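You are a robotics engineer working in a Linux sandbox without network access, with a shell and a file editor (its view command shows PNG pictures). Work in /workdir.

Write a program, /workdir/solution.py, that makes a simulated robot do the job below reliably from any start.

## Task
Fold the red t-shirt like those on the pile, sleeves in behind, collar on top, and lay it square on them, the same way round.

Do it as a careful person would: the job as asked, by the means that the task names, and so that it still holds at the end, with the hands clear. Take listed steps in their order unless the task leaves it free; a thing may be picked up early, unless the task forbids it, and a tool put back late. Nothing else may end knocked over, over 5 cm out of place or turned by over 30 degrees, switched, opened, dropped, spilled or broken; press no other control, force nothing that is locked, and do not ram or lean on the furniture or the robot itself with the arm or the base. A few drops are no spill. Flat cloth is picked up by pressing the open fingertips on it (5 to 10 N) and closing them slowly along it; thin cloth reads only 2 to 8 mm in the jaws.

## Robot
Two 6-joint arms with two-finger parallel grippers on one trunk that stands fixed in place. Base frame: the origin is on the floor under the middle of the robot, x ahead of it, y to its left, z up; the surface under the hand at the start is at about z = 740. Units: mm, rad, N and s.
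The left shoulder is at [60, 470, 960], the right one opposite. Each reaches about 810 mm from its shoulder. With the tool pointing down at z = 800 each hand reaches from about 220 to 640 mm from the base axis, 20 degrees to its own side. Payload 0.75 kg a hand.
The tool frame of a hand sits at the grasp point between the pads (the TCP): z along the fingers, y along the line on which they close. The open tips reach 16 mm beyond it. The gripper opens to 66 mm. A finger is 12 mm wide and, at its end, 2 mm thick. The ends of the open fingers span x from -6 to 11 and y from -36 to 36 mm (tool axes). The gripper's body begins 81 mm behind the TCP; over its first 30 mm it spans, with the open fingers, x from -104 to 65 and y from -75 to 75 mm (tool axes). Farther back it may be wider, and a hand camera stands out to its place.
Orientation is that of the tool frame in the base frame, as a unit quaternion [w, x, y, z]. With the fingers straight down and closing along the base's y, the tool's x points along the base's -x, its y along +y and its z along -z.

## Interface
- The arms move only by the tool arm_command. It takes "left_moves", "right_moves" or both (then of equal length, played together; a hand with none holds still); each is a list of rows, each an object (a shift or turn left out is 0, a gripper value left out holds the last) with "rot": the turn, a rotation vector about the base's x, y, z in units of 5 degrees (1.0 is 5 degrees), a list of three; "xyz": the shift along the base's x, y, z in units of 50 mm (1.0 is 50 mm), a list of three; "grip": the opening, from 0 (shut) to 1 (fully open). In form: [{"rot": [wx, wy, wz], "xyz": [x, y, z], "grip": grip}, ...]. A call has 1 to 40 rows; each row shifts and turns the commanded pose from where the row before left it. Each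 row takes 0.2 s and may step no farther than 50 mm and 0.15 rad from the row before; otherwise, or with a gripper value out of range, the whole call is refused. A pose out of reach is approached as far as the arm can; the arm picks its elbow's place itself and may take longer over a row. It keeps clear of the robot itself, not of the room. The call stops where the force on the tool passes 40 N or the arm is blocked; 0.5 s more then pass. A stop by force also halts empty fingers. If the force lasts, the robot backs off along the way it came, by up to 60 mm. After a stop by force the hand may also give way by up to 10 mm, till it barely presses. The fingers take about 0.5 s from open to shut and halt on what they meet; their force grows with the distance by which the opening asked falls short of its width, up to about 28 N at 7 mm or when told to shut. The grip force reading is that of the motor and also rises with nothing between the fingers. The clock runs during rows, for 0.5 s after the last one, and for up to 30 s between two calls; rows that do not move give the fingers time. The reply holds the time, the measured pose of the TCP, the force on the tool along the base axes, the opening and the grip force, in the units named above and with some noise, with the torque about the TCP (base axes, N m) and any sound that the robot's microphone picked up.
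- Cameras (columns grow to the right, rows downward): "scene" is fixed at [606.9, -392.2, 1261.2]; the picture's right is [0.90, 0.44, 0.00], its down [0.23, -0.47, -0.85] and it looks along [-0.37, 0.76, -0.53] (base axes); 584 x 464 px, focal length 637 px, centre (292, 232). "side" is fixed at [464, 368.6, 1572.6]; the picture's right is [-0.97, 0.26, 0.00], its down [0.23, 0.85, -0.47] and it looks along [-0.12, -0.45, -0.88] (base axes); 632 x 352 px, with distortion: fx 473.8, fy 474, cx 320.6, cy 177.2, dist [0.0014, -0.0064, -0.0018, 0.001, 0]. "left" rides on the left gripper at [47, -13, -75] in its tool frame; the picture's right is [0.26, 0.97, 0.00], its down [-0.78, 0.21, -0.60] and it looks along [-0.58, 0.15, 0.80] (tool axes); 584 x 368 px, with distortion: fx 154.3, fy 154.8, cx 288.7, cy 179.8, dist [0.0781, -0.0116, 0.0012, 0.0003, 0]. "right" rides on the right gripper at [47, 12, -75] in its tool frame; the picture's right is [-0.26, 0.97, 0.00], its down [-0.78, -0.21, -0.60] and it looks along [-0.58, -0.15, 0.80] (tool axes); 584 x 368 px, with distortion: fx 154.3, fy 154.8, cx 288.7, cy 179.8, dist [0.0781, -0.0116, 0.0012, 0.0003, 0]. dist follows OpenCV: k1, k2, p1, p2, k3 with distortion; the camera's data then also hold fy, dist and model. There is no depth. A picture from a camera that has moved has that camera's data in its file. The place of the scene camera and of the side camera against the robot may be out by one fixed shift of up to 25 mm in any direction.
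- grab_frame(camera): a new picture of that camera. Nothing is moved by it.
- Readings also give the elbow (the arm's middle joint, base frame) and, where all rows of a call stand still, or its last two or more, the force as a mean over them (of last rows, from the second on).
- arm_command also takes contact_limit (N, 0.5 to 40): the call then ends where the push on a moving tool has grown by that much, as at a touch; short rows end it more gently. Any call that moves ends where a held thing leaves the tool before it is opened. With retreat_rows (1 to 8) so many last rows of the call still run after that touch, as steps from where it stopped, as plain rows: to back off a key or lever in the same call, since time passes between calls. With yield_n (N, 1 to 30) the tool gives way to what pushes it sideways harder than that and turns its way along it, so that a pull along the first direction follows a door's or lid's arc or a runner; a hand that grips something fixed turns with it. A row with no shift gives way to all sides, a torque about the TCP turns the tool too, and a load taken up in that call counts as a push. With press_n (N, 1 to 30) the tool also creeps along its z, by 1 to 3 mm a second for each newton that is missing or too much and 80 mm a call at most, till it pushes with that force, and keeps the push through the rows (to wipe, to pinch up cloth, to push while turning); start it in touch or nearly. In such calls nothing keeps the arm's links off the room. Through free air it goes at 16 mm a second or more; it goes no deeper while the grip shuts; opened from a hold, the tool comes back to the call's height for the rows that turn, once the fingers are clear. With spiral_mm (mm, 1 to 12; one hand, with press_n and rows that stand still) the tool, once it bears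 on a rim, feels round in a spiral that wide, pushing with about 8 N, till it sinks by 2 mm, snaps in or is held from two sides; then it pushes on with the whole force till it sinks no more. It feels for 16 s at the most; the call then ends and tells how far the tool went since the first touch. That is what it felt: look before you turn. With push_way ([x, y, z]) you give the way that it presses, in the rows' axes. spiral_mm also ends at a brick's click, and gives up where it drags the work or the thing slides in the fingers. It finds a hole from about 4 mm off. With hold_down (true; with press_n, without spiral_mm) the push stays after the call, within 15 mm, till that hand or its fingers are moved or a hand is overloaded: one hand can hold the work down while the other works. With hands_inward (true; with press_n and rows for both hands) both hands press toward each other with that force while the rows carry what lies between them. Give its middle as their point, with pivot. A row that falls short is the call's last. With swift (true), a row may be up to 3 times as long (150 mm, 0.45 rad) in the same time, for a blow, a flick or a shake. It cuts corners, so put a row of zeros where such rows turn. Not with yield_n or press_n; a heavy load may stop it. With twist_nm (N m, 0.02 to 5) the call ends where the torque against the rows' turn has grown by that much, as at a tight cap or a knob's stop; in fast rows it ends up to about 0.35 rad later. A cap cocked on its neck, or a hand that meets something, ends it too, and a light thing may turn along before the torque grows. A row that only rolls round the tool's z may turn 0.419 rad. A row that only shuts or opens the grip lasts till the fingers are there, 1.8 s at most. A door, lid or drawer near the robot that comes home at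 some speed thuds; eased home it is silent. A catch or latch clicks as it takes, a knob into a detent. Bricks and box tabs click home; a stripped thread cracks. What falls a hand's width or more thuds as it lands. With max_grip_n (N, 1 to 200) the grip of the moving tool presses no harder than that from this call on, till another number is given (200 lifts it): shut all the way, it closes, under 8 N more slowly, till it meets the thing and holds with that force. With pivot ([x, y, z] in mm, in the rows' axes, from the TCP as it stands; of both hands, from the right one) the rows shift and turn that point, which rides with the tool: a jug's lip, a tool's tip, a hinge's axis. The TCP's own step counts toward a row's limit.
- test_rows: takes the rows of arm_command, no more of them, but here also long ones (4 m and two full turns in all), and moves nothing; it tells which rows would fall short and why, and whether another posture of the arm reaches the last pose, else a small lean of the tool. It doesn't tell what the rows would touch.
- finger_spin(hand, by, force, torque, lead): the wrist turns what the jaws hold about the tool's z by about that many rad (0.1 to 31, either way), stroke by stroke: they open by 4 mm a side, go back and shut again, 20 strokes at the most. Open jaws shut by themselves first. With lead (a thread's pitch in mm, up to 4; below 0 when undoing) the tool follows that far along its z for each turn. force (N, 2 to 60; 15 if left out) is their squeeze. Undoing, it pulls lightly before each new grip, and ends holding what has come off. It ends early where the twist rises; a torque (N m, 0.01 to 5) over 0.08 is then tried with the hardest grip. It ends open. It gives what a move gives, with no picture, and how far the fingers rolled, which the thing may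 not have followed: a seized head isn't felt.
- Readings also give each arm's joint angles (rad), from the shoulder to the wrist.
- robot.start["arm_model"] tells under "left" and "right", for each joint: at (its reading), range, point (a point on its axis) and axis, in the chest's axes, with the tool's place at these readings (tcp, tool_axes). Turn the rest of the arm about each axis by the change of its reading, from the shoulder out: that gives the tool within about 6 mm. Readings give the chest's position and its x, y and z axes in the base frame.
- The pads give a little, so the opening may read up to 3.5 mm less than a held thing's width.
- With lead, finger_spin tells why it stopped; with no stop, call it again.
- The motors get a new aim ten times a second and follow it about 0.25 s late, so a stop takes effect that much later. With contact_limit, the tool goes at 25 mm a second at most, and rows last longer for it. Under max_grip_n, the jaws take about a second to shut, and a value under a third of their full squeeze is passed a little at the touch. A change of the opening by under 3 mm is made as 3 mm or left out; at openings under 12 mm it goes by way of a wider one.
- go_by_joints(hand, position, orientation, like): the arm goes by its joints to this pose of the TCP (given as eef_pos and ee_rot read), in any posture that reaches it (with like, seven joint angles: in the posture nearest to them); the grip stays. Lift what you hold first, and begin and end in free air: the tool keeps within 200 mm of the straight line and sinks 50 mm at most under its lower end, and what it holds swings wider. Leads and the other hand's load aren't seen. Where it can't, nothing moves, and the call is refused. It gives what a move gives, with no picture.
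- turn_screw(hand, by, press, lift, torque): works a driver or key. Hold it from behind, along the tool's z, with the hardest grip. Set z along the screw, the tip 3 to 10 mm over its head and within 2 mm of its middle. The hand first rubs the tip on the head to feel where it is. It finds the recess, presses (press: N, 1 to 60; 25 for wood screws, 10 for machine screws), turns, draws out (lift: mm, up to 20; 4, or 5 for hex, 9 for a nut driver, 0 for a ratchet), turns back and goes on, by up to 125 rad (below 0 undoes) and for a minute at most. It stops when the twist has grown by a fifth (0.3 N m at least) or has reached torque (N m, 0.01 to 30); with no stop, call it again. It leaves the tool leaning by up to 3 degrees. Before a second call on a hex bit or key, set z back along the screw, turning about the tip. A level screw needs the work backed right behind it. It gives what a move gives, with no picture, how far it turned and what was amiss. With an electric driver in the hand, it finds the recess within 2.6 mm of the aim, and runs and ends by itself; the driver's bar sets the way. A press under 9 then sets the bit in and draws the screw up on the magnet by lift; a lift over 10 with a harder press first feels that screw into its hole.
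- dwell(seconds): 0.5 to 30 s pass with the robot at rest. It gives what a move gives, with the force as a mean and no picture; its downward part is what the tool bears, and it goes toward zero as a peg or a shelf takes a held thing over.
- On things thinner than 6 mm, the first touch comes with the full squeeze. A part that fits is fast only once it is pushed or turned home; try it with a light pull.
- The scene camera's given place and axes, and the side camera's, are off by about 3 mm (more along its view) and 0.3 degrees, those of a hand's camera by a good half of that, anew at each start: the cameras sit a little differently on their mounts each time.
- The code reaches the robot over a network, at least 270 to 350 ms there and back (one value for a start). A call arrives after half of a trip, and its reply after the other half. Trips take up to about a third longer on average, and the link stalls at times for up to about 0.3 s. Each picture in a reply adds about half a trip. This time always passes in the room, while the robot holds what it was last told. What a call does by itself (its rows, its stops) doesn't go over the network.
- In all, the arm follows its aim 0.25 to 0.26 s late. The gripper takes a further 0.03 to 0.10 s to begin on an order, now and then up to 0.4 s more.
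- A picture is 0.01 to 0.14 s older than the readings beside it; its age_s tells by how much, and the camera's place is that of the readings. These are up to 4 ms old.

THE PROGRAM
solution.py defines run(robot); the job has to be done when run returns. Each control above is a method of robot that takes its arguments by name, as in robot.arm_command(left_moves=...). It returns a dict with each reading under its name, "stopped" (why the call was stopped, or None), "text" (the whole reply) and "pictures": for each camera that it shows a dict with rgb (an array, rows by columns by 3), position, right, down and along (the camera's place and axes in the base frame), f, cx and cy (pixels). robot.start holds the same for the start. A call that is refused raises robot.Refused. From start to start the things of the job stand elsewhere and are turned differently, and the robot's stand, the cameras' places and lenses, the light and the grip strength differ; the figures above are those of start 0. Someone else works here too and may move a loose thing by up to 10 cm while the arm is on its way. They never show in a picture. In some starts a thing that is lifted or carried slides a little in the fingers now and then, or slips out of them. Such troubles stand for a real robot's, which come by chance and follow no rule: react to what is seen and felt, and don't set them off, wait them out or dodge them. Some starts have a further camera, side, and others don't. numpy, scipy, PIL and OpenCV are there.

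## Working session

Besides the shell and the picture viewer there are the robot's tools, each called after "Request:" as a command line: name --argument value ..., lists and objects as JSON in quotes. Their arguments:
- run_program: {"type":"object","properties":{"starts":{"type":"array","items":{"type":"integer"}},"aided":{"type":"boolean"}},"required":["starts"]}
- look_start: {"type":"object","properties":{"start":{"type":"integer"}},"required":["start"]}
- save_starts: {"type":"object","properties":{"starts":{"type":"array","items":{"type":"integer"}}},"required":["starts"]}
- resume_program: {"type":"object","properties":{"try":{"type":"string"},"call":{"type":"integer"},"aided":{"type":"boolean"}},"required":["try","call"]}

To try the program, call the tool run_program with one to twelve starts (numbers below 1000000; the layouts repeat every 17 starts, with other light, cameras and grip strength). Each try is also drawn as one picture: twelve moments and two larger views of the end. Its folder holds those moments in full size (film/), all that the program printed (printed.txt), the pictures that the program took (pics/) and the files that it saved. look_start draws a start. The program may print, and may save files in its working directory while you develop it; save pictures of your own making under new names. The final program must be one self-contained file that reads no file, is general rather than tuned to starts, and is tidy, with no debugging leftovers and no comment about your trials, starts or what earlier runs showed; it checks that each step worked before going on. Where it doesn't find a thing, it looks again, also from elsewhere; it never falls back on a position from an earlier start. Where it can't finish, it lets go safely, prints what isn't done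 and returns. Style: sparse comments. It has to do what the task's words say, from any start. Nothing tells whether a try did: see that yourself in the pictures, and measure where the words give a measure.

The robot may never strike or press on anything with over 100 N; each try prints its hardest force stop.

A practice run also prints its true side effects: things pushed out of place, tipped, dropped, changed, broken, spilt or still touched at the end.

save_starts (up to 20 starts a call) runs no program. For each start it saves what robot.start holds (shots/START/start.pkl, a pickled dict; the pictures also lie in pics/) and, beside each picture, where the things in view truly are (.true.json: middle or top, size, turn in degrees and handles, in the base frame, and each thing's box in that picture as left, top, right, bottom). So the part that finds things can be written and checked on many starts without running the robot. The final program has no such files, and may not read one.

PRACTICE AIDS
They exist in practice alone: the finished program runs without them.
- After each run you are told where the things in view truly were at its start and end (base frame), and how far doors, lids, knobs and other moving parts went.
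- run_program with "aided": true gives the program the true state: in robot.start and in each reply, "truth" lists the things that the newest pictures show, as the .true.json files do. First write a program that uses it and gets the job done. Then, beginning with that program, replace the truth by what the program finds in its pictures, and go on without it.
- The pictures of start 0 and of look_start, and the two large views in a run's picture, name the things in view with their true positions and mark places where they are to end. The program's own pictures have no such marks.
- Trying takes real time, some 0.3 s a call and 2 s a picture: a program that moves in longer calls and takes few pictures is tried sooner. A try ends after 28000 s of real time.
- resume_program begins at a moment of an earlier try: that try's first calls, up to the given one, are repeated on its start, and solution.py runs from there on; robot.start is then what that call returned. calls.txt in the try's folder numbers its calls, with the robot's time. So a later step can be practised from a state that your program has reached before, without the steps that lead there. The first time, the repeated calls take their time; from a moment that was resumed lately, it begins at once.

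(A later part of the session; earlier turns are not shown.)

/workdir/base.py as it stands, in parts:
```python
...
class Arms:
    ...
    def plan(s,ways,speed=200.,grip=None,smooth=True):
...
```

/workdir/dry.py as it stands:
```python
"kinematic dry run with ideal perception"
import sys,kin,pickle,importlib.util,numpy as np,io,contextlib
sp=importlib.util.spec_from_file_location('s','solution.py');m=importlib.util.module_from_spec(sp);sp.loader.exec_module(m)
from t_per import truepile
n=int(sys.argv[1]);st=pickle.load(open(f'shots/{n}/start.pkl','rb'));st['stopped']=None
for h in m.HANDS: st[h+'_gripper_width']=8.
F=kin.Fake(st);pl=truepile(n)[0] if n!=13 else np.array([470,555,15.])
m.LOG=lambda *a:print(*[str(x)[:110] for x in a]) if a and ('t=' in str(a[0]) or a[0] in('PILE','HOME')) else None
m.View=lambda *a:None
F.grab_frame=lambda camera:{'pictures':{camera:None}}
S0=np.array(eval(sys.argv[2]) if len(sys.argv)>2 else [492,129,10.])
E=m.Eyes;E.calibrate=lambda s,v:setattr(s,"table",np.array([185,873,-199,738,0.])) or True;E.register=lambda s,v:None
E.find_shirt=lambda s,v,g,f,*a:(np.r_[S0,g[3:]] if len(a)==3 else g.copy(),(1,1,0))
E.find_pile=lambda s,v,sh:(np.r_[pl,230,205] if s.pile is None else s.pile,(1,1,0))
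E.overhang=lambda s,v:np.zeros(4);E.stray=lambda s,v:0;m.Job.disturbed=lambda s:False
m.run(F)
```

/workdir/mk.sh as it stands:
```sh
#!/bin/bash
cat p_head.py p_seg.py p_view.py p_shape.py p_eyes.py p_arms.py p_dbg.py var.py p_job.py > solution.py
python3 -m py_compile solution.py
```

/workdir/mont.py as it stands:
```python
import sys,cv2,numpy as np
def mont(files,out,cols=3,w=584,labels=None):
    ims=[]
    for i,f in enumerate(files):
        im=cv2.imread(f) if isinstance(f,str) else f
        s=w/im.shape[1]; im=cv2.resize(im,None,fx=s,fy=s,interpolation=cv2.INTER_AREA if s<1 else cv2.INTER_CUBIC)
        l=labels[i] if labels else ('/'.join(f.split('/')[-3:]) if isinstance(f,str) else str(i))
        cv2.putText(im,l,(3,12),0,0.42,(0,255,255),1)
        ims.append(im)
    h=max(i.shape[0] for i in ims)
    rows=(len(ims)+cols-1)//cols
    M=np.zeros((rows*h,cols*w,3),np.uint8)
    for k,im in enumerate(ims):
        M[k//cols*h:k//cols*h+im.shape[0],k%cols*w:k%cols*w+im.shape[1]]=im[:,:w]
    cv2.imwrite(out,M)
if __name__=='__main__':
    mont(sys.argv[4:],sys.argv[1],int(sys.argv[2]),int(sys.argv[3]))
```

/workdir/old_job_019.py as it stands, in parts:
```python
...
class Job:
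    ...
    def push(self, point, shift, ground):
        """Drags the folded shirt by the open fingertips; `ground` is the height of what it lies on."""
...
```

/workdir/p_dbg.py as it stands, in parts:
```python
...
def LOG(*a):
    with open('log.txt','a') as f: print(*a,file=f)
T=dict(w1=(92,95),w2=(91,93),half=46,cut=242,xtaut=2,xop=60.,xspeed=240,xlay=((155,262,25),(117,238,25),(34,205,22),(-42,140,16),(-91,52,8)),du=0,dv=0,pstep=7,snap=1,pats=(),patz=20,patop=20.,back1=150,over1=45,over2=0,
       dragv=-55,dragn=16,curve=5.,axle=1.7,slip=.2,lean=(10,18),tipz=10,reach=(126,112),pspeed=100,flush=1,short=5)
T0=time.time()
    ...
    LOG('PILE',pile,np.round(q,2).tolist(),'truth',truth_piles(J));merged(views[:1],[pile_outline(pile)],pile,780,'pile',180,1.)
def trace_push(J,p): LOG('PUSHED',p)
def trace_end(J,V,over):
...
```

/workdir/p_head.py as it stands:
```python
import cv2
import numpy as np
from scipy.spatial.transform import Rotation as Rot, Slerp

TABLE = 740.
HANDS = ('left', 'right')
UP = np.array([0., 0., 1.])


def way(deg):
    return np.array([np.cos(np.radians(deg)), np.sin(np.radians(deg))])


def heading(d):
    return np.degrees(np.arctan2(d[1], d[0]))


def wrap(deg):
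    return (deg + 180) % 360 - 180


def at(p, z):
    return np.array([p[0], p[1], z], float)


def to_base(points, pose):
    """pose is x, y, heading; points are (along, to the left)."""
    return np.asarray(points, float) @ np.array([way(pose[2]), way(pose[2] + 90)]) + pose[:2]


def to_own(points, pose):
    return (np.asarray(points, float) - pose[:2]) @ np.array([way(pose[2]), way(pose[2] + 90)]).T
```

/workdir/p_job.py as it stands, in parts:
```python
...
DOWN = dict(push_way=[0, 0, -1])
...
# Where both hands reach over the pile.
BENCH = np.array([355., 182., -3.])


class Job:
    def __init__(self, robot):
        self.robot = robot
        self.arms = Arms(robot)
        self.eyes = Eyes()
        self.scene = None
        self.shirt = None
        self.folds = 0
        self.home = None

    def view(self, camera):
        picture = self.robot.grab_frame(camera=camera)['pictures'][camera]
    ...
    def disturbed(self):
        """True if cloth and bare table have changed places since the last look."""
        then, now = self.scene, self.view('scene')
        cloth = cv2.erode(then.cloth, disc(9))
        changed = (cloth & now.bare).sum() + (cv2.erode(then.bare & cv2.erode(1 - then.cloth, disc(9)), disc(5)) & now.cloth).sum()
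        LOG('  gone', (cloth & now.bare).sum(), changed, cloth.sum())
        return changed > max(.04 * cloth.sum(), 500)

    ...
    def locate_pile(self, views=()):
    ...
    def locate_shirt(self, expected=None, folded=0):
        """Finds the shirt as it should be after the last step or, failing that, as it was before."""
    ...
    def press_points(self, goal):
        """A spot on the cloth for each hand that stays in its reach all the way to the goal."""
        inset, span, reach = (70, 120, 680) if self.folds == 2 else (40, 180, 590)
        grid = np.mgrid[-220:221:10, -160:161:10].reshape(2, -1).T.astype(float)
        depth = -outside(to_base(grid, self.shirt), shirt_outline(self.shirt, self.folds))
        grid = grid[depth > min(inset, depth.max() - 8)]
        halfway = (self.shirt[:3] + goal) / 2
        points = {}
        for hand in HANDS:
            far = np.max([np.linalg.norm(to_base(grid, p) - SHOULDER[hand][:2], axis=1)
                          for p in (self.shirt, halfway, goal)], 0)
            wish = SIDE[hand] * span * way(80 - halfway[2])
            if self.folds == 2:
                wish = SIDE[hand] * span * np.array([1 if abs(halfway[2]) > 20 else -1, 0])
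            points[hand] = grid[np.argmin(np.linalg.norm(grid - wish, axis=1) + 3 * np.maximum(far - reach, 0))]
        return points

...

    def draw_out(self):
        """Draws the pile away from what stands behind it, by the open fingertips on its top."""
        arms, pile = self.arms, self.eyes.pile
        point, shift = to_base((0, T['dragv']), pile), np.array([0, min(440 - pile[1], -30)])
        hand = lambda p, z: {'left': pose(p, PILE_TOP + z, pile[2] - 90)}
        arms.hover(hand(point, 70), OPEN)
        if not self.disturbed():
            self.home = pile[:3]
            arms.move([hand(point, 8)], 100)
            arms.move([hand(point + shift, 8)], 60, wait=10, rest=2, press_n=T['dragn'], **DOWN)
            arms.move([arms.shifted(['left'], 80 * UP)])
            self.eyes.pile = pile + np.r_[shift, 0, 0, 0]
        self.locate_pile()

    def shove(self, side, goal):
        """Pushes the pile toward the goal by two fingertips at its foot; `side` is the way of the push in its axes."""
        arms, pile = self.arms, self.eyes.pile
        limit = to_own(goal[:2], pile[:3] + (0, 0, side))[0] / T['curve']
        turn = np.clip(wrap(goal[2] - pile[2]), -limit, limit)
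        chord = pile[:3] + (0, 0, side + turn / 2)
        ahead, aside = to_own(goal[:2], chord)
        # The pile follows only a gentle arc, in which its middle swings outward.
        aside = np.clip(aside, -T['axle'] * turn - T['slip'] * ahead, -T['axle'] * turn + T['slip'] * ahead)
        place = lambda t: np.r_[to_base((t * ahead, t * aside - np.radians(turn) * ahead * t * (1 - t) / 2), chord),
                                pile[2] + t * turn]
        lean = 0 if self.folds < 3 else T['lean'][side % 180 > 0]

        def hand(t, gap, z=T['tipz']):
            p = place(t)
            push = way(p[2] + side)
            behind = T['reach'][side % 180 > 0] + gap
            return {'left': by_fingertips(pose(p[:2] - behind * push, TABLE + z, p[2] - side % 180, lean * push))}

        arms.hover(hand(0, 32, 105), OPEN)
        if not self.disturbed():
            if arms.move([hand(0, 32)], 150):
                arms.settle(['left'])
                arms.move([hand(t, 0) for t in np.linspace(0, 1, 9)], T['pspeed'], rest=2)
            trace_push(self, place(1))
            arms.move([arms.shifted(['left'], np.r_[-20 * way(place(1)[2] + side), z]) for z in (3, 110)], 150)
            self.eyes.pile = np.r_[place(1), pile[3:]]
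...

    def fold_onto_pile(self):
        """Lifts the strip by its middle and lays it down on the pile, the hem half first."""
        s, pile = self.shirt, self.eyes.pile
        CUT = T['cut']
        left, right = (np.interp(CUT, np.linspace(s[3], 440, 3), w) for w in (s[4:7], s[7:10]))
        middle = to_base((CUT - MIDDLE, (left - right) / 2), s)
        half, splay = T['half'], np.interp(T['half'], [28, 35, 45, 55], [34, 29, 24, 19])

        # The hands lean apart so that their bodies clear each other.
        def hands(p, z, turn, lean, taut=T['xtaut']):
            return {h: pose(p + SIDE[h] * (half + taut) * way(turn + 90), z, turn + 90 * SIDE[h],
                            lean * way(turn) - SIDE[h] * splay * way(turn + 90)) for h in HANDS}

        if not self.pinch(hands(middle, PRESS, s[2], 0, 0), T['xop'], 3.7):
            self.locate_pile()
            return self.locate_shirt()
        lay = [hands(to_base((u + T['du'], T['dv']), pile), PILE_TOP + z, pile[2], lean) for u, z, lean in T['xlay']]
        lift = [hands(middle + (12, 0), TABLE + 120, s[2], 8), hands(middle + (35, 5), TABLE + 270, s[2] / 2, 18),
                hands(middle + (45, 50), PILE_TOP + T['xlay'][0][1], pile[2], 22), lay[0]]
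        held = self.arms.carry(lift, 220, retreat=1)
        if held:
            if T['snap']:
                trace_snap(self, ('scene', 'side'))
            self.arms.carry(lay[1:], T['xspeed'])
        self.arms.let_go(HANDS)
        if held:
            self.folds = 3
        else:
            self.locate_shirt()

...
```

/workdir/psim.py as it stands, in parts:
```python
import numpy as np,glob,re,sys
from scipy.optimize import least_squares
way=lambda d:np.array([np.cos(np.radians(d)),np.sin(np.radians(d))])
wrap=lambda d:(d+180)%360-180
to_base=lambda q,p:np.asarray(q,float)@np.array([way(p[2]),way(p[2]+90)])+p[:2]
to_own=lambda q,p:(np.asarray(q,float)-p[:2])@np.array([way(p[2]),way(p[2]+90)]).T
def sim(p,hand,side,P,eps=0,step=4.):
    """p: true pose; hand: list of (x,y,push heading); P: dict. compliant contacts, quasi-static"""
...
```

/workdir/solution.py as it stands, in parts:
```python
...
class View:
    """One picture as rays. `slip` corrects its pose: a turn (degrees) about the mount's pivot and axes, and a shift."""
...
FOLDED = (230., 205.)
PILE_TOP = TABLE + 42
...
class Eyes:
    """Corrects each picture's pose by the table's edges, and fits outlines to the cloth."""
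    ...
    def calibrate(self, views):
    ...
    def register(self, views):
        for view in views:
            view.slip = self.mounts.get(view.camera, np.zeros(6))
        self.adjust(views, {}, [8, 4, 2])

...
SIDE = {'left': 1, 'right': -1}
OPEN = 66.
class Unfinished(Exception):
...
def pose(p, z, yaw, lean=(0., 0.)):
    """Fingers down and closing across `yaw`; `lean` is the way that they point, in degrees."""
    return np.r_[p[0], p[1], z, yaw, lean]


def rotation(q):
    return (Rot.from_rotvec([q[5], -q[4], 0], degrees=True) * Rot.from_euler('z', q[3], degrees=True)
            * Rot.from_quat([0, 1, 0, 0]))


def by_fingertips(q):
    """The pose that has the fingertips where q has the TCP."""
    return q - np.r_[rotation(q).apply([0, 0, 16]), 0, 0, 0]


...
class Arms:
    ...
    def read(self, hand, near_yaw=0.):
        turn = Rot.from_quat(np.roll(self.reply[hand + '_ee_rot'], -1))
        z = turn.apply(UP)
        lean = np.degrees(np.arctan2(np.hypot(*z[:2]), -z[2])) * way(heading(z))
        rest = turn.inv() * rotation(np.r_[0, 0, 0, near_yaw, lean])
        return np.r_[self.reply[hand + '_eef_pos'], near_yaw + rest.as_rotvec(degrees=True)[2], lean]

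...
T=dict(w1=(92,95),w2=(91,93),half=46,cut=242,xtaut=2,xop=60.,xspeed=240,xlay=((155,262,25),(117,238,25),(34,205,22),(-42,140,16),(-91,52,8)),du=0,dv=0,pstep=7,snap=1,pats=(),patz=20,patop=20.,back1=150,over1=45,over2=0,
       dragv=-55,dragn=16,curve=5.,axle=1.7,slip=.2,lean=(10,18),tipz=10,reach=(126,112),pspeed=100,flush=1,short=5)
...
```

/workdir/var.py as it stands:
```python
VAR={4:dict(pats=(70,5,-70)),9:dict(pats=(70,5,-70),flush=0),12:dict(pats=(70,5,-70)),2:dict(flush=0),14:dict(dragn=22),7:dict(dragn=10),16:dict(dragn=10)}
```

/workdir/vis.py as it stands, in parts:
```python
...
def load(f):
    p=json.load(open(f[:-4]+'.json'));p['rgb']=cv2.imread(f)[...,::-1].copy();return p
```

```bash
cd /workdir && cat > eps.py <<'E'
import sys,glob,importlib.util,numpy as np
from vis import load
sp=importlib.util.spec_from_file_location('s','solution.py');m=importlib.util.module_from_spec(sp);sp.loader.exec_module(m)
from scipy.spatial.transform import Rotation as Rot
EPS={0:5,1:6,2:2.5,4:-4,5:0,8:-4.5,9:5,11:-7,12:.5,14:-2,16:-11}
def V(f):
    p=load(f);c=f.split('_')[-1][:-4]
    mount=None
    if c in m.HANDS:
        A=np.array([p['right'],p['down'],p['along']]);s=1 if c=='left' else -1
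        Ct=np.array([[.26*s,.97,0],[-.78,.21*s,-.6],[-.58,.15*s,.8]]);R=A.T@np.linalg.inv(Ct.T)
        mount=(np.array(p['position'])-R@np.array([47,-13*s,-75]),np.eye(3))
    return m.View(c,p,mount)
for n in EPS:
    P=sorted(glob.glob(f'runs/022_start{n}/pics/*.png'));P=[f for f in P if not f.split('/')[-1].startswith('000') and 'side' not in f]
    E=m.Eyes();vs=[V(f) for f in P[:5]];E.calibrate(vs);out=[E.mounts['left'][:3].copy()]
    for f in [f for f in P if 'left' in f][-3:]:
        v=V(f);E.register([v]);out.append(v.slip[:3].copy())
    print(n,EPS[n],*out)
E
python3 eps.py
```

```text
0 5 [ 0.5 -0.7  5.6] [-0.5 -1.3  5.4] [ 0.1 -2.1  5.7] [ 0.7 -2.   5.7]
1 6 [-5.4 -1.   1.5] [-5.3 -0.2  1.4] [-5.5  1.2  1.5] [-5.1 -2.1  1.7]
2 2.5 [-1.5  1.   1.2] [-1.5  1.4  0.9] [-1.5  1.1  1.2] [-1.4  0.5  1.3]
4 -4 [-0.6  2.1 -3.7] [-0.2  3.  -3.3] [-0.7  2.7 -3.3] [-0.8  2.6 -3.4]
5 0 [-2.2 -0.2 -0.8] [-1.9  0.1 -0.8] [-1.9  0.1 -0.8] [-2.   0.1 -0.8]
8 -4.5 [ 2.6  0.5 -0.3] [ 2.7 -0.7 -0.2] [ 2.8  0.8 -0.2] [ 2.8  0.8 -0.1]
9 5 [-2.8 -2.5  2.4] [-3.2 -0.   2.4] [-3.1 -1.7  2.6] [-2.2 -3.2  2.3]
11 -7 [ 2.4  1.  -2. ] [ 2.8  0.2 -1.8] [ 2.5  1.7 -1.9] [ 2.6  1.7 -2. ]
12 0.5 [-2.7  1.2 -1.4] [-2.6  1.7 -1.1] [-2.6  1.7 -1.1] [-2.6  1.6 -1.2]
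14 -2 [ 0.6 -0.5  0.3] [ 0.6 -0.5  0.4] [ 0.5 -0.4  0.3] [ 0.6 -0.4  0.3]
16 -11 [ 3.5 -1.4 -2.7] [ 3.6 -1.5 -2.8] [ 3.5 -1.5 -2.7] [ 3.5 -1.6 -2.7]
```

```bash
cd /workdir && cp p_job.py old_job_022.py && python3 - <<'E'
s=open('p_job.py').read()
a=s.index("    def draw_out(self):");b=s.index("    def fold_onto_pile(self):")
new='''    def draw_out(self):
        """Draws the pile away from what stands behind it, by the open fingertips on its top."""
        arms, pile = self.arms, self.eyes.pile
        point, shift = to_base((0, T['dragv']), pile), np.array([0, min(445 - pile[1], -30)])
        hand = lambda p, z: {'left': pose(p, PILE_TOP + z, pile[2] - 90)}
        arms.hover(hand(point, 70), OPEN)
        if not self.disturbed():
            self.home = pile[:3] if self.home is None else self.home
            arms.move([hand(point, 8)], 100)
            arms.move([hand(point + shift, 8)], 60, wait=12, rest=2, press_n=T['dragn'], **DOWN)
            arms.move([arms.shifted(['left'], 80 * UP)])
            self.eyes.pile = pile + np.r_[shift, 0, 0, 0]
        self.locate_pile()

    def shove(self, side, turn, length):
        """One straight push by two fingertips at the pile's foot, which swings to lie along them."""
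        arms, pile = self.arms, self.eyes.pile
        end = pushed(pile, side, turn, length)
        course = end[2] + side + TAPER[side]
        lean = 0 if self.folds < 3 else T['lean'][side % 180 > 0]
        yaw = course - side - side % 180 - self.twist

        def hand(back, z=T['tipz']):
            return {'left': by_fingertips(pose(end[:2] - (FOOT[side] + back) * way(course), TABLE + z, yaw,
                                               lean * way(course)))}

        start = length + 28 + 1.2 * abs(turn)
        arms.hover(hand(start, 105), OPEN)
        if self.disturbed():
            return self.locate_pile()
        down = arms.move([hand(start)], 150)
        if down:
            arms.settle(['left'])
            arms.move([hand(start - 10), hand(0)], T['pspeed'], rest=2)
            trace_push(self, end, side, turn, length)
            self.eyes.pile = np.r_[end, pile[3:]]
        arms.move([arms.shifted(['left'], np.r_[-20 * down * way(course), z]) for z in (3, 110)], 150)
        self.locate_pile()
        if down and length > 40 + 1.5 * abs(turn):
            self.twist = np.clip(self.twist + .7 * wrap(self.eyes.pile[2] - end[2]), -14, 14)

    def steer(self, goal, side, least=8.):
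        """Pushes the pile on one side till it has come abreast of the goal."""
        for _ in range(8):
            if to_own(goal[:2], self.eyes.pile[:3] + (0, 0, side))[0] < least:
                break
            self.shove(side, *first_push(self.eyes.pile, side, goal))
            least = min(least, 12)

    def fetch_pile(self):
        """Brings the pile beside the strip."""
        self.locate_pile()
        if self.eyes.pile[1] > 475:
            return self.draw_out()
        if self.eyes.pile[4] > FOLDED[1] + 17:
            self.shove(90, 0, 10)
            if self.eyes.pile[1] > 475:
                return
        self.steer(np.r_[BENCH[0] + 10, self.eyes.pile[1] - 15, BENCH[2]], 180, least=35)
        self.steer(BENCH, -90)
        self.steer(BENCH, 180, least=22)
        self.locate_shirt()

    def return_pile(self):
        """Pushes the pile back to where it stood. Its ends are in reach only on one side of x = 440 each."""
        self.steer(self.home, 90)
        self.steer(self.home, 0 if self.eyes.pile[0] > 440 else 180, least=22)
        off = self.eyes.pile[:3] - self.home
        LOG('HOME', self.home, off)
        if np.linalg.norm(off[:2]) > 40 or abs(wrap(off[2])) > 24:
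            raise Unfinished('the pile is not back in its place')

'''
s=s[:a]+new+s[b:]
s=s.replace('''BENCH = np.array([355., 182., -3.])
''','''BENCH = np.array([355., 182., 2.])
# By the way of a push in the pile's axes: how far the pushed edge is from the middle, and its slant.
FOOT = {0: 120, 90: 112, 180: 134, -90: 107}
TAPER = {0: 0, 90: -3, 180: 0, -90: 3}


def pushed(pile, side, turn, length):
    """The pile's pose after a straight push. Its middle swings outward as it turns."""
    course = pile[:3] + (0, 0, side + turn + TAPER[side])
    return np.r_[to_base((length, -T['axle'] * turn), course), pile[2] + turn]


def first_push(pile, side, goal):
    """The turn and length of the first of the equal pushes that take the pile to the goal."""
    distance = np.linalg.norm(goal[:2] - pile[:2])
    count = int(distance / T['stroke']) + 1
    most = np.full(count, min(25, distance / count / 2))

    def miss(plan):
        end = pile
        for turn in plan[:-1]:
            end = pushed(end, side, turn, plan[-1])
        return np.r_[end[:2] - goal[:2], wrap(end[2] - goal[2]), .25 * plan[:-1]]

    return least_squares(miss, np.r_[0 * most, 50], bounds=(np.r_[-most, 0], np.r_[most, 150])).x[[0, -1]]
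''')
s=s.replace("        self.home = None\n","        self.home = None\n        self.twist = 0.\n")
s=s.replace("""z, turn + 90 * SIDE[h],
""","""z,
                            turn + 90 if h == 'left' else max(turn, 2) - 90,
""")
s=s.replace("""                wish = SIDE[hand] * span * np.array([1 if abs(halfway[2]) > 20 else -1, 0])
""","""                # The trailing one of the flaps underneath has to be pinned, or it rolls out.
                wish = SIDE[hand] * span * np.array([1. if abs(halfway[2]) > 20 else -1., 0])
                motion = to_base(wish, goal) - to_base(wish, self.shirt)
                wish[1] = -np.clip(motion @ way(halfway[2] + 90), -T['pin'], T['pin'])
""")
s=s.replace("(70, 120, 680) if self.folds == 2","(45, T['span'], 680) if self.folds == 2")
open('p_job.py','w').write(s)
s=open('p_head.py').read()
s=s.replace("from scipy.spatial.transform import Rotation as Rot, Slerp","from scipy.optimize import least_squares\nfrom scipy.spatial.transform import Rotation as Rot")
open('p_head.py','w').write(s)
s=open('p_dbg.py').read()
s=s.replace("w1=(92,95),w2=(91,93)","w1=(95,98),w2=(95,97)").replace("du=0,dv=0","du=-8,dv=-5").replace("dragn=16,curve=5.,axle=1.7,slip=.2,lean=(10,18),tipz=10,reach=(126,112),pspeed=100,flush=1,short=5","dragn=22,axle=.5,stroke=115,lean=(10,18),tipz=10,pspeed=100,pin=35,span=130")
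s=s.replace("def trace_push(J,p): LOG('PUSHED',p)","def trace_push(J,p,*a): LOG('PUSHED',p,np.round(a).tolist(),'twist',round(J.twist,1))")
open('p_dbg.py','w').write(s)
open('var.py','w').write('VAR={}\n')
E
./mk.sh
cat > psim2.py <<'E'
"closed-loop test of the pushing logic on the contact model"
import sys,importlib.util,numpy as np
from psim import sim,to_base,to_own,way
sp=importlib.util.spec_from_file_location('s','solution.py');m=importlib.util.module_from_spec(sp);sp.loader.exec_module(m)
for a in sys.argv[1:]: k,v=a.split('=');m.T[k]=eval(v)
m.LOG=lambda *a:None;m.trace_push=lambda J,p,*a:J.log.append(np.round(a).astype(int).tolist())
H=[(463,547,18),(402,564,12),(375,581,7),(411,574,1),(417,566,-3),(503,555,20),(401,537,19),(450,574,-2),(398,556,1),(388,559,1),(410,538,1),(417,552,10),(533,557,9),(486,548,15),(491,593,2),(448,546,10),(500,564,-4)]
rng=np.random.default_rng(0)
class A:
    def __init__(s,J): s.J=J;s.aim={'left':np.zeros(6)}
    def hover(s,g,o): s.aim=dict(g)
    def settle(s,h): pass
    def shifted(s,h,d): return {'left':s.aim['left']+np.r_[d,0,0,0]}
    def move(s,st,*a,**k):
        J=s.J
        if k.get('rest'):
            side=sys._getframe(1).f_locals['side'];tip=lambda q:np.r_[(q[:3]+m.rotation(q).apply([0,0,16]))[:2]+J.off,q[3]+side+side%180]
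            J.true=sim(J.true,[tip(q) for q in [s.aim['left']]+[x['left'] for x in st]],side,J.P,J.eps+rng.normal()*1.5,5.)
        s.aim=dict(st[-1]);return True
R=[]
for rep in range(3):
  for n,h in enumerate(H):
    J=m.Job.__new__(m.Job);J.eyes=m.Eyes();J.arms=A(J);J.twist=0.;J.folds=2;J.log=[];J.home=np.array(h,float)
    J.eps=rng.uniform(-11,8);J.off=rng.normal(size=2)*4;J.P=dict(hw=112,hl=132,c=rng.uniform(68,88),mu=rng.uniform(.1,.3),u0=rng.uniform(0,12),tn=.1,tf=0,te=0)
    J.true=np.array([h[0],445,h[2]],float);bias=[np.zeros(3)]
    def loc(): J.eyes.pile=np.r_[J.true+bias[0]+rng.normal(size=3)*(2,2,1.2),225,208]
    J.locate_pile=loc;J.locate_shirt=lambda:None;J.disturbed=lambda:False
    J.fetch_pile();b=J.true-m.BENCH;n1=len(J.log);J.folds=3;bias[0]=rng.normal(size=3)*(5,5,2);loc()
    try: J.return_pile()
    except m.Unfinished: pass
    e=J.true-J.home;R.append(np.r_[b,e,n1,len(J.log)-n1])
    if rep==0 or np.hypot(*e[:2])>28 or abs(e[2])>15: print(n,round(J.eps),round(J.twist),b.round(),e.round(),J.log)
R=np.array(R);print('mean',R.mean(0),'\nsd',R.std(0),'\nmax',abs(R).max(0))
E
python3 psim2.py
```

```text
0 1 3 [ 0. -3.  1.] [-35.   3. -18.] [[180, -13, 101], [-90, -10, 88], [-90, 2, 86], [-90, -1, 86], [90, -24, 98], [90, 8, 101], [90, 9, 99], [90, 12, 94]]
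1 1 5 [ 4.  1. -5.] [-8.  5. -7.] [[180, -8, 39], [-90, -17, 87], [-90, 2, 89], [-90, 0, 93], [90, -10, 97], [90, 3, 96], [90, 3, 95], [90, 9, 94]]
2 -8 -2 [ 8. -4. -3.] [-3.  0. -2.] [[-90, -18, 89], [-90, 18, 88], [-90, 1, 84], [90, -3, 98], [90, -2, 97], [90, 8, 94], [90, -1, 86]]
3 -1 3 [-4.  0. -1.] [-16.   4.  -5.] [[180, 5, 48], [-90, -12, 86], [-90, 6, 85], [-90, 0, 86], [90, -9, 100], [90, -10, 98], [90, 3, 98], [90, 11, 101]]
4 6 12 [ 7. -6.  3.] [-1. -1. -2.] [[180, 8, 49], [-90, -15, 84], [-90, -9, 81], [-90, 11, 78], [90, -11, 98], [90, -9, 99], [90, -6, 101], [90, 7, 100]]
5 -7 -11 [ 3.  1. -5.] [-18.   3. -12.] [[180, -14, 68], [180, 12, 76], [-90, -25, 82], [-90, 5, 83], [-90, 8, 86], [90, -25, 103], [90, 1, 105], [90, 20, 101], [90, 25, 93]]
6 4 5 [ -5. -17.  -9.] [-11. -12.  -5.] [[180, -14, 36], [-90, -12, 87], [-90, -8, 79], [-90, 7, 64], [90, -10, 95], [90, -2, 100], [90, 1, 105], [90, 10, 58], [90, 14, 71], [90, 8, 12], [90, 8, 8], [90, 9, 11]]
7 0 2 [16. -4. -3.] [ 4. -2. -8.] [[180, 12, 90], [-90, -22, 77], [-90, 3, 74], [-90, 7, 67], [90, -8, 102], [90, -4, 102], [90, 9, 105], [90, -5, 110]]
8 -7 -6 [ 2. -3. -5.] [  8.  -2. -11.] [[-90, -19, 89], [-90, 19, 92], [-90, 3, 90], [90, -6, 96], [90, -2, 97], [90, 10, 101], [90, -8, 109]]
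9 5 4 [4. 2. 3.] [-8.  4. -1.] [[-90, -19, 89], [-90, -13, 88], [-90, 21, 91], [90, -4, 93], [90, 1, 90], [90, -3, 86], [90, 8, 79]]
10 1 2 [ 5. -8.  2.] [-8. -4. -3.] [[180, 5, 45], [-90, -14, 84], [-90, 2, 80], [-90, 3, 67], [90, -7, 94], [90, 3, 99], [90, -2, 106], [90, 18, 58], [90, -9, 76], [90, 2, 14], [90, 4, 10], [90, 4, 9]]
11 -7 -4 [ 5. -3.  0.] [-15.   1.  -9.] [[180, -5, 51], [-90, -9, 89], [-90, 9, 87], [-90, 5, 85], [90, -14, 94], [90, -4, 92], [90, 12, 92], [90, 4, 86]]
12 2 1 [ 2. -9.  3.] [13.  5.  2.] [[180, -4, 84], [180, -8, 85], [-90, -9, 80], [-90, -9, 77], [-90, 19, 70], [90, -25, 110], [90, -17, 115], [90, 19, 84], [90, 1, 91], [90, 17, 104], [90, 12, 14], [90, 13, 11], [90, 13, 13], [0, 8, 24]]
13 -10 -9 [-8. -3. -1.] [ 8. 18. -5.] [[180, -10, 59], [180, 5, 57], [-90, -7, 89], [-90, 13, 89], [-90, -7, 86], [90, -25, 100], [90, 3, 98], [90, 13, 94], [90, 12, 90], [0, 13, 24]]
14 -2 -3 [-0. -6. -2.] [9. 6. 1.] [[180, 7, 64], [180, -15, 63], [-90, -4, 86], [-90, 11, 83], [-90, -1, 76], [90, -14, 110], [90, 3, 110], [90, 0, 110], [90, 13, 103], [0, 6, 25]]
15 7 9 [-2. -2. -5.] [-27.   3. -11.] [[180, -2, 86], [-90, -25, 80], [-90, 7, 78], [-90, -3, 75], [90, -17, 96], [90, 1, 98], [90, 5, 98], [90, 12, 96]]
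16 -8 -7 [ 2. -4. -0.] [-9.  2. -8.] [[180, 16, 69], [180, -1, 66], [-90, -10, 84], [-90, 4, 83], [-90, 5, 78], [90, -23, 104], [90, -8, 105], [90, 4, 107], [90, 13, 107]]
11 -10 -7 [-10.   1.  -9.] [ -5.   4. -15.] [[180, -6, 51], [-90, -10, 90], [-90, 19, 92], [-90, -10, 90], [90, -11, 95], [90, -5, 94], [90, 8, 96], [90, 8, 91]]
1 -9 -7 [-13.  -8.  -5.] [-13.  -4. -16.] [[180, -6, 36], [-90, -10, 91], [-90, 25, 92], [-90, -9, 88], [90, -13, 99], [90, -3, 100], [90, 9, 103], [90, 3, 101]]
mean [ 2.2 -4.6 -1.8 -9.2  0.5 -5.5  4.2  4.7] 
sd [ 7.8  4.7  4.2 11.   5.8  5.3  0.6  1.3] 
max [17.2 16.7  9.8 34.5 17.8 17.7  5.   9. ]
```

```bash
cd /workdir && python3 - <<'E'
s=open('p_job.py').read()
s=s.replace("least=8.):","least=12.):").replace("least = min(least, 12)","least = min(least, 16)").replace("180, least=35)","180, least=45)")
s=s.replace("            if to_own(goal[:2], self.eyes.pile[:3] + (0, 0, side))[0] < least:","            if (goal - self.eyes.pile[:3])[:2] @ way((goal[2] + self.eyes.pile[2]) / 2 + side) < least:")
open('p_job.py','w').write(s)
E
./mk.sh; nproc; for a in axle=.2 axle=.5 axle=.8 axle=1.1 stroke=90 stroke=140; do (python3 psim2.py $a | tail -3 | sed "s/^/$a /" > /tmp/o_$a) & done; wait; cat /tmp/o_*; rm /tmp/o_*
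```

```text
2
axle=.2 mean [ 3.2 -4.6 -1.5 -7.6  0.5 -5.1  4.   4.3] 
axle=.2 sd [ 6.6  4.3  3.6 12.2  5.4  5.4  0.8  0.7] 
axle=.2 max [18.  16.6  8.8 28.  17.8 22.2  5.   8. ]
axle=.5 mean [ 3.7 -4.2 -2.2 -6.9  0.9 -4.5  4.   4.3] 
axle=.5 sd [ 5.7  4.   4.2 12.8  5.6  4.8  0.8  0.6] 
axle=.5 max [17.7 16.  17.5 35.6 19.1 17.7  5.   7. ]
axle=.8 mean [ 4.7 -4.3 -2.9 -8.   1.2 -3.8  3.9  4.3] 
axle=.8 sd [ 5.7  3.5  4.1 14.5  6.4  4.7  0.8  0.6] 
axle=.8 max [18.7 11.6 14.  42.9 23.4 16.2  5.   7. ]
axle=1.1 mean [  6.8  -4.2  -3.  -10.7   0.9  -2.9   4.    4.4] 
axle=1.1 sd [ 6.5  3.7  4.  16.4  7.   4.8  0.8  0.6] 
axle=1.1 max [20.7 11.5 11.3 49.9 20.5 14.1  5.   6. ]
stroke=140 mean [ 3.1 -4.5  0.  -8.7 -0.5 -5.8  2.9  3.6] 
stroke=140 sd [ 8.8  5.   7.2 12.8  5.3  6.3  0.6  0.8] 
stroke=140 max [30.7 19.2 20.3 39.  19.7 19.8  4.   6. ]
stroke=90 mean [ 2.6 -3.9 -2.1 -8.3  1.6 -5.1  4.3  5.5] 
stroke=90 sd [ 7.5  5.1  4.7 11.6  7.2  4.8  0.9  0.8] 
stroke=90 max [22.6 16.6 11.4 29.6 23.4 14.9  6.   8. ]
```

```bash
cd /workdir && python3 - <<'E'
s=open('psim2.py').read()
s=s.replace("            J.true=sim(","            t0=J.true.copy();L=sys._getframe(1).f_locals\n            J.true=sim(").replace("1.5,5.)\n","1.5,5.)\n            fr=np.r_[L['end'][:2]+t0[:2]-L['pile'][:2],L['course']];D.append([side,L['turn'],L['length'],J.eps-J.twist,*to_own(J.true[:2],fr),J.true[2]-L['end'][2]])\n")
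s=s.replace("R=[]","R=[];D=[]")
s+='''
D=np.array(D);np.set_printoptions(precision=2)
for side in (90,-90,180):
    d=D[(D[:,0]==side)&(D[:,2]>40)];X=np.c_[d[:,1],d[:,3],1+0*d[:,0]]
    for k,nm in((4,'along'),(5,'lat'),(6,'head')):
        c=np.linalg.lstsq(X,d[:,k],rcond=None)[0];print('#',side,nm,c,(d[:,k]-X@c).std().round(1),'res eps',d[:,3].mean().round(1),d[:,3].std().round(1))
'''
open('psim2.py','w').write(s)
E
python3 psim2.py | tail -12
```

```text
mean [ 3.7 -4.2 -2.2 -6.9  0.9 -4.5  4.   4.3] 
sd [ 5.7  4.   4.2 12.8  5.6  4.8  0.8  0.6] 
max [17.7 16.  17.5 35.6 19.1 17.7  5.   7. ]
# 90 along [ 0.03  0.5  -0.61] 6.8 res eps -1.7 2.1
# 90 lat [0.7  0.88 3.64] 5.5 res eps -1.7 2.1
# 90 head [-0.06  0.96  1.41] 2.2 res eps -1.7 2.1
# -90 along [0.01 0.08 4.46] 4.4 res eps -2.3 2.9
# -90 lat [0.68 1.08 0.69] 5.3 res eps -2.3 2.9
# -90 head [-0.04  0.98  2.07] 1.7 res eps -2.3 2.9
# 180 along [-0.02 -0.03 -1.09] 4.8 res eps -2.2 4.3
# 180 lat [0.82 1.29 2.3 ] 4.4 res eps -2.2 4.3
# 180 head [-0.01  0.76  1.48] 1.8 res eps -2.2 4.3
```

```bash
cd /workdir && python3 - <<'E'
s=open('p_job.py').read()
s=s.replace("""            return {'left': by_fingertips(pose(end[:2] - (FOOT[side] + back) * way(course), TABLE + z, yaw,
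                                               lean * way(course)))}
""","""            tips = to_base((-FOOT[side] - back, -T['wide'] * turn), np.r_[end[:2], course])
            return {'left': by_fingertips(pose(tips, TABLE + z, yaw, lean * way(course)))}
""")
open('p_job.py','w').write(s)
s=open('p_dbg.py').read()
s=s.replace("axle=.5,","axle=0.,wide=.3,")
open('p_dbg.py','w').write(s)
E
./mk.sh; for a in "wide=0" "wide=.4" "wide=.7" "wide=.3 axle=-.2"; do python3 psim2.py $a | tail -12 | head -6| sed "s/^/$a /" ; done
```

```text
wide=0 mean [ 2.  -3.9 -0.7 -4.8  0.7 -7.3  4.   4.2] 
wide=0 sd [ 6.4  4.6  4.2 10.8  4.9  6.1  0.8  0.6] 
wide=0 max [19.6 16.1 10.4 29.9 13.3 21.6  5.   8. ]
wide=0 # 90 along [ 0.05 -0.08 -1.85] 6.5 res eps -1.4 2.3
wide=0 # 90 lat [0.26 0.37 2.21] 6.3 res eps -1.4 2.3
wide=0 # 90 head [-0.11  0.59  0.3 ] 2.8 res eps -1.4 2.3
wide=.4 mean [ 1.4 -4.1 -0.9 -5.4  0.1 -6.2  4.   4.2] 
wide=.4 sd [6.4 4.5 3.9 9.6 4.4 4.8 0.8 0.6] 
wide=.4 max [19.4 16.5 10.9 22.7 10.1 17.5  5.   8. ]
wide=.4 # 90 along [ 0.04 -0.21 -2.3 ] 6.5 res eps -1.5 2.1
wide=.4 # 90 lat [0.22 0.58 3.07] 5.9 res eps -1.5 2.1
wide=.4 # 90 head [-0.05  0.91  1.29] 2.0 res eps -1.5 2.1
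wide=.7 mean [ 0.9 -4.3 -1.  -4.6  0.1 -5.6  4.   4.2] 
wide=.7 sd [6.2 4.5 3.8 9.6 4.5 4.7 0.8 0.6] 
wide=.7 max [17.6 16.6 10.9 20.1 10.2 15.8  5.   8. ]
wide=.7 # 90 along [ 0.04 -0.16 -2.09] 6.5 res eps -1.6 2.1
wide=.7 # 90 lat [0.17 0.55 2.96] 5.7 res eps -1.6 2.1
wide=.7 # 90 head [-0.04  0.95  1.56] 1.9 res eps -1.6 2.1
wide=.3 axle=-.2 mean [ 0.3 -3.7 -1.5 -2.1  0.9 -6.   4.   4.3] 
wide=.3 axle=-.2 sd [ 5.8  4.2  3.8 11.   4.2  6.8  0.8  0.8] 
wide=.3 axle=-.2 max [17.2 16.3 13.1 34.4 11.2 31.1  5.   8. ]
wide=.3 axle=-.2 # 90 along [ 0.05 -0.36 -2.59] 7.0 res eps -1.4 2.1
wide=.3 axle=-.2 # 90 lat [0.05 0.66 2.63] 6.0 res eps -1.4 2.1
wide=.3 axle=-.2 # 90 head [-0.09  0.72  0.75] 2.6 res eps -1.4 2.1
```

```bash
cd /workdir && sed -i "s/axle=0.,wide=.3/axle=0.,wide=.5/" p_dbg.py && ./mk.sh && sed -n 1,80p kin.py && for n in 2 5 12 16 6; do echo == $n; python3 dry.py $n | grep '!!!!\|HOME\|NOT'; done
```

```text
import numpy as np,pickle
from scipy.spatial.transform import Rotation as Rot
S=pickle.load(open('/workdir/shots/0/start.pkl','rb'))
def fk(h,q,M=S['arm_model']):
    m=M[h];R=np.eye(3);t=np.zeros(3);J=[];pts=[]
    for i in range(7):
        a=np.array(m['axis'][i]);p=np.array(m['point'][i])+[0,0,960]
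        J.append((R@a,R@p+t))
        if i==2: continue
        Ri=Rot.from_rotvec(a/np.linalg.norm(a)*(q[i]-m['at'][i])).as_matrix()
        t=t+R@(p-Ri@p);R=R@Ri
    P=R@(np.array(m['tcp'])+[0,0,960])+t
    return P,Rot.from_matrix(R@np.array(m['tool_axes']).T),J
def ik(h,P,R,q):
    q=np.array(q,float);rg=np.array(S['arm_model'][h]['range'])
    for it in range(60):
        p,r,J=fk(h,q);e=np.r_[P-p,200*(R*r.inv()).as_rotvec()]
        if np.linalg.norm(e)<.05:break
        A=np.array([np.r_[np.cross(a,p-o),200*a] for a,o in J]).T
        d=A.T@np.linalg.solve(A@A.T+100*np.eye(6),e);d*=min(1,.3/max(1e-9,np.abs(d).max()))
        q=np.clip(q+d,rg[:,0],rg[:,1])
    return q,np.linalg.norm(e)
BODY=np.array([[x,y,z] for x in(-104,-20,65) for y in(-75,0,75) for z in(-81,-111)]+[[60,0,-68],[-150,0,-130]],float)
class Fake:
    "kinematic stand-in for the robot: reports reach, joint and clearance trouble"
    class Refused(Exception):pass
    def __init__(s,start=S,verbose=True):
        s.start=dict(start);s.v=verbose
        s.q={h:np.array(start[h+'_joint angles']) for h in('left','right')}
        s.c={h:(np.array(start[h+'_eef_pos']),Rot.from_quat(np.roll(start[h+'_ee_rot'],-1))) for h in s.q}
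        s.t=0;s.st=dict(start)
    def arm_command(s,left_moves=None,right_moves=None,**kw):
        n=0
        for h,rows in(('left',left_moves),('right',right_moves)):
            if not rows:continue
            n=len(rows);assert n<=40
            worst=0;dq=0;clear=1e9;reach=0;qs=[]
            for r in rows:
                d=np.array(r.get('xyz',[0,0,0]))*50;w=np.radians(np.array(r.get('rot',[0,0,0]))*5)
                k=3 if kw.get('swift') else 1
                assert np.linalg.norm(d)<=50*k and np.linalg.norm(w)<=.15*k,(d,w)
                p,R=s.c[h];p=p+d;R=Rot.from_rotvec(w)*R;s.c[h]=(p,R)
                q,e=ik(h,p,R,s.q[h]);dq=max(dq,np.abs(q-s.q[h]).max());s.q[h]=q;worst=max(worst,e);qs.append(q)
                B=R.apply(BODY)+p
                clear=min(clear,np.maximum(B[:,0]-180,B[:,2]-833).min(),(B[:,2]-742).min(),(740-B[:,1]).min(),(865-B[:,0]).min())
                J=fk(h,q)[2];reach=max(reach,np.linalg.norm(J[5][1]-J[1][1]))
            qs=np.array(qs)
            if s.v:print(f'   [{h}] rows {n} ikerr {worst:.1f} dq {dq:.2f} clear {clear:.0f} reach {reach:.0f} q4 {qs[:,4].min():.2f}..{qs[:,4].max():.2f} q5 {qs[:,5].min():.2f}..{qs[:,5].max():.2f} q6 {qs[:,6].min():.2f}..{qs[:,6].max():.2f}','!!!!' if worst>1 or clear<12 or dq>.4 else '')
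            s.st[h+'_eef_pos']=list(np.round(s.c[h][0],1));s.st[h+'_ee_rot']=list(np.roll(s.c[h][1].as_quat(),1));s.st[h+'_joint angles']=list(s.q[h])
        s.t+=n*.2+.85;s.st['clock']=round(s.t,1)
        return dict(s.st)
    def grab_frame(s,camera): return dict(s.st)
    def dwell(s,seconds): return dict(s.st)
== 2
HOME [375. 581.   7.] [-0.1 -0.  -0.6]
== 5
   [left] rows 6 ikerr 0.0 dq 0.05 clear -23 reach 530 q4 -0.24..-0.23 q5 1.26..1.44 q6 -0.76..-0.72 !!!!
   [left] rows 13 ikerr 0.0 dq 0.07 clear -23 reach 520 q4 -0.35..-0.24 q5 0.94..1.24 q6 -0.87..-0.72 !!!!
   [left] rows 6 ikerr 0.0 dq 0.06 clear -23 reach 403 q4 -0.41..-0.34 q5 0.83..1.06 q6 -1.05..-0.94 !!!!
   [left] rows 12 ikerr 0.0 dq 0.05 clear -23 reach 393 q4 -0.51..-0.41 q5 0.68..0.83 q6 -1.24..-0.95 !!!!
HOME [503. 555.  20.] [ -2.2  -0.2 -11.1]
== 12
   [left] rows 6 ikerr 0.0 dq 0.05 clear -23 reach 530 q4 -0.24..-0.23 q5 1.26..1.44 q6 -0.76..-0.72 !!!!
   [left] rows 13 ikerr 0.0 dq 0.07 clear -23 reach 520 q4 -0.35..-0.24 q5 0.94..1.24 q6 -0.87..-0.72 !!!!
   [left] rows 6 ikerr 0.0 dq 0.06 clear -23 reach 391 q4 -0.43..-0.35 q5 0.80..1.03 q6 -1.08..-0.96 !!!!
   [left] rows 12 ikerr 0.0 dq 0.05 clear -23 reach 381 q4 -0.53..-0.43 q5 0.66..0.79 q6 -1.28..-0.97 !!!!
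HOME [533. 557.   9.] [-1.4  0.  -6.6]
== 16
   [left] rows 6 ikerr 0.0 dq 0.05 clear -8 reach 545 q4 -0.22..-0.21 q5 1.32..1.50 q6 -0.72..-0.68 !!!!
   [left] rows 12 ikerr 0.0 dq 0.09 clear -7 reach 535 q4 -0.32..-0.22 q5 0.99..1.31 q6 -0.80..-0.68 !!!!
   [left] rows 6 ikerr 0.0 dq 0.06 clear 7 reach 450 q4 -0.32..-0.29 q5 0.99..1.20 q6 -0.90..-0.83 !!!!
   [left] rows 11 ikerr 0.0 dq 0.05 clear 9 reach 440 q4 -0.44..-0.33 q5 0.80..0.98 q6 -1.02..-0.84 !!!!
HOME [500. 564.  -4.] [-0.4  0.1 -1.7]
== 6
HOME [401. 537.  19.] [-0.4 -0.1 -2. ]
```

```bash
cd /workdir && ls runs/022_start5/film runs/022_start5/pics | tr '\n' ' ' | cut -c1-1500; grep -n 'shove\|PUSHED\|^PILE' runs/022_start12/log.txt | cut -c1-150 | tail -24
```

```text
runs/022_start5/film: 00_0s.png 01_23s.png 02_42s.png 03_74s.png 04_104s.png 05_124s.png 06_162s.png 07_182s.png 08_226s.png 09_268s.png 10_288s.png 11_306s.png  runs/022_start5/pics: 000_left.json 000_left.png 000_right.json 000_right.png 000_scene.json 000_scene.png 000_side.json 000_side.png 002_left.json 002_left.png 003_right.json 003_right.png 005_scene.json 005_scene.png 007_left.json 007_left.png 008_right.json 008_right.png 009_scene.json 009_scene.png 010_side.json 010_side.png 011_side.json 011_side.png 014_scene.json 014_scene.png 021_left.json 021_left.png 022_right.json 022_right.png 023_scene.json 023_scene.png 024_side.json 024_side.png 026_scene.json 026_scene.png 037_left.json 037_left.png 038_right.json 038_right.png 039_scene.json 039_scene.png 040_side.json 040_side.png 042_scene.json 042_scene.png 053_left.json 053_left.png 054_right.json 054_right.png 055_scene.json 055_scene.png 056_side.json 056_side.png 059_scene.json 059_scene.png 066_left.json 066_left.png 067_right.json 067_right.png 068_scene.json 068_scene.png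 069_side.json 069_side.png 071_scene.json 071_scene.png 077_left.json 077_left.png 078_right.json 078_right.png 079_scene.json 079_scene.png 080_side.json 080_side.png 082_left.json 082_left.png 083_scene.json 083_scene.png 084_side.json 084_side.png 086_scene.json 086_scene.png 092_left.json 092_left.png 093_scene.json 093_scene.png 094_side.json 094_side.png 096_scene.json 096_scene.png 102_left.json 102_left.png 103_scene.json 103_scene
86:PUSHED [370.6 479.   -3. ]
87:  shove        t=174.6 real=1031  | l [511.9 470.6 857. ] e[ -4.5  -0.7 -19. ] Fz -3.8 w 66.0 0.2
89:PILE [358.8 474.2  -0.7 227.1 206.1] [0.95, 0.99] truth {'top': [354.0, 479.0, 1.0], 'bot': [368.0, 475.0, -3.0]}
92:  shove        t=185.9 real=1043  | l [361.1 619.7 765. ] e[ 0.6  1.5 -1. ] Fz 2.6 w 65.7 0.1
93:  shove        t=191.0 real=1051  | l [358.  298.1 764.6] e[-2.9  4.3 -1.4] Fz 4.8 w 65.7 0.0
94:PUSHED [355. 182.  -3.]
95:  shove        t=193.2 real=1053  | l [353.7 316.6 861.7] e[ -8.2   2.8 -14.3] Fz -4.0 w 65.7 0.2
97:PILE [347.4 193.3  -7.2 228.6 203.3] [0.97, 0.99] truth {'top': [341.0, 191.0, -8.0], 'bot': [359.0, 192.0, -7.0]}
134:PILE [353.6 197.8  -5.6 234.5 210.5] [0.95, 0.99] truth {'top': [341.0, 192.0, -8.0], 'bot': [359.0, 192.0, -7.0]}
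137:  shove        t=284.1 real=1932  | l [339.7  46.6 769.3] e[ 0.6 -2.9  4.1] Fz 1.7 w 66.0 0.1
138:  shove        t=288.3 real=1979  | l [357.8 290.1 760.5] e[-3.5 -3.  -4.7] Fz 2.4 w 66.0 0.0
139:PUSHED [417.2 395.8 -28.5]
140:  shove        t=290.6 real=1984  | l [347.4 279.8 862.3] e[ -4.3   4.3 -12.9] Fz -2.9 w 66.0 0.1
142:PILE [411.6 411.1 -23.  234.2 216.1] [0.96, 0.99] truth {'top': [398.0, 412.0, -24.0], 'bot': [414.0, 404.0, -23.0]}
145:  shove        t=301.1 real=1999  | l [352.6 273.9 764.4] e[-0.8 -0.1 -0.8] Fz 2.4 w 66.0 0.0
146:  shove        t=305.4 real=2047  | l [526.6 427.4 766.8] e[ -3.2 -10.1   1.6] Fz 10.7 w 66.0 0.3
147:PUSHED [514.6 553.4   7.5]
148:  shove        t=307.7 real=2053  | l [525.3 420.2 849.3] e[ -7.1   2.5 -25.9] Fz -3.1 w 66.0 0.0
150:PILE [470.  554.9  18.9 231.9 216.9] [0.97, 0.99] truth {'top': [464.0, 543.0, 16.0], 'bot': [483.0, 544.0, 16.0]}
153:  shove        t=319.7 real=2070  | l [320.  502.4 767.4] e[ 2.1 -0.4  1.6] Fz 2.5 w 65.7 0.1
154:  shove        t=322.6 real=2094  | l [394.1 555.6 762.2] e[-7.2 -3.6 -3.6] Fz 3.1 w 65.7 0.5
155:PUSHED [529.  575.9   7.5]
156:  shove        t=324.9 real=2110  | l [372.3 553.8 862.6] e[ -9.1  -2.8 -13.2] Fz -3.9 w 65.7 0.0
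158:PILE [528.  583.2  14.  231.  219.9] [0.97, 0.99] truth {'top': [522.0, 571.0, 12.0], 'bot': [527.0, 564.0, 12.0]}
```

View /workdir/runs/022_start12/film.png

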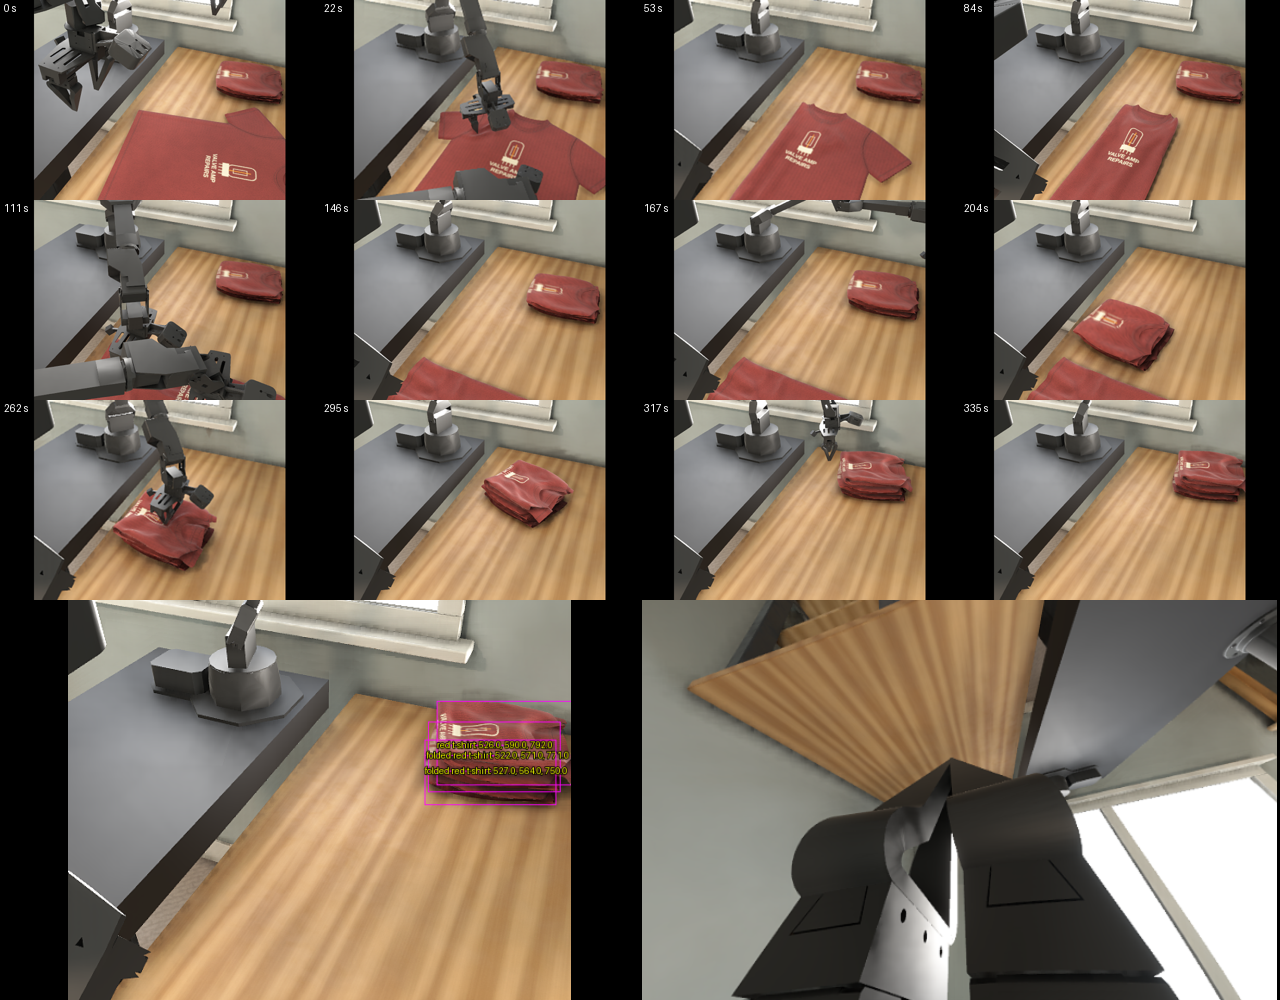

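```bash
cd /workdir && python3 - <<'E'
import cv2,glob,numpy as np
from mont import mont
fs=['start0/pics/000_scene.png','start0/pics/000_side.png']+sorted(glob.glob('runs/022_start12/pics/*_scene.png'))[-4:-1:2]
mont(fs,'v/a.png',2,800)
E
```

```text
(no output)
```

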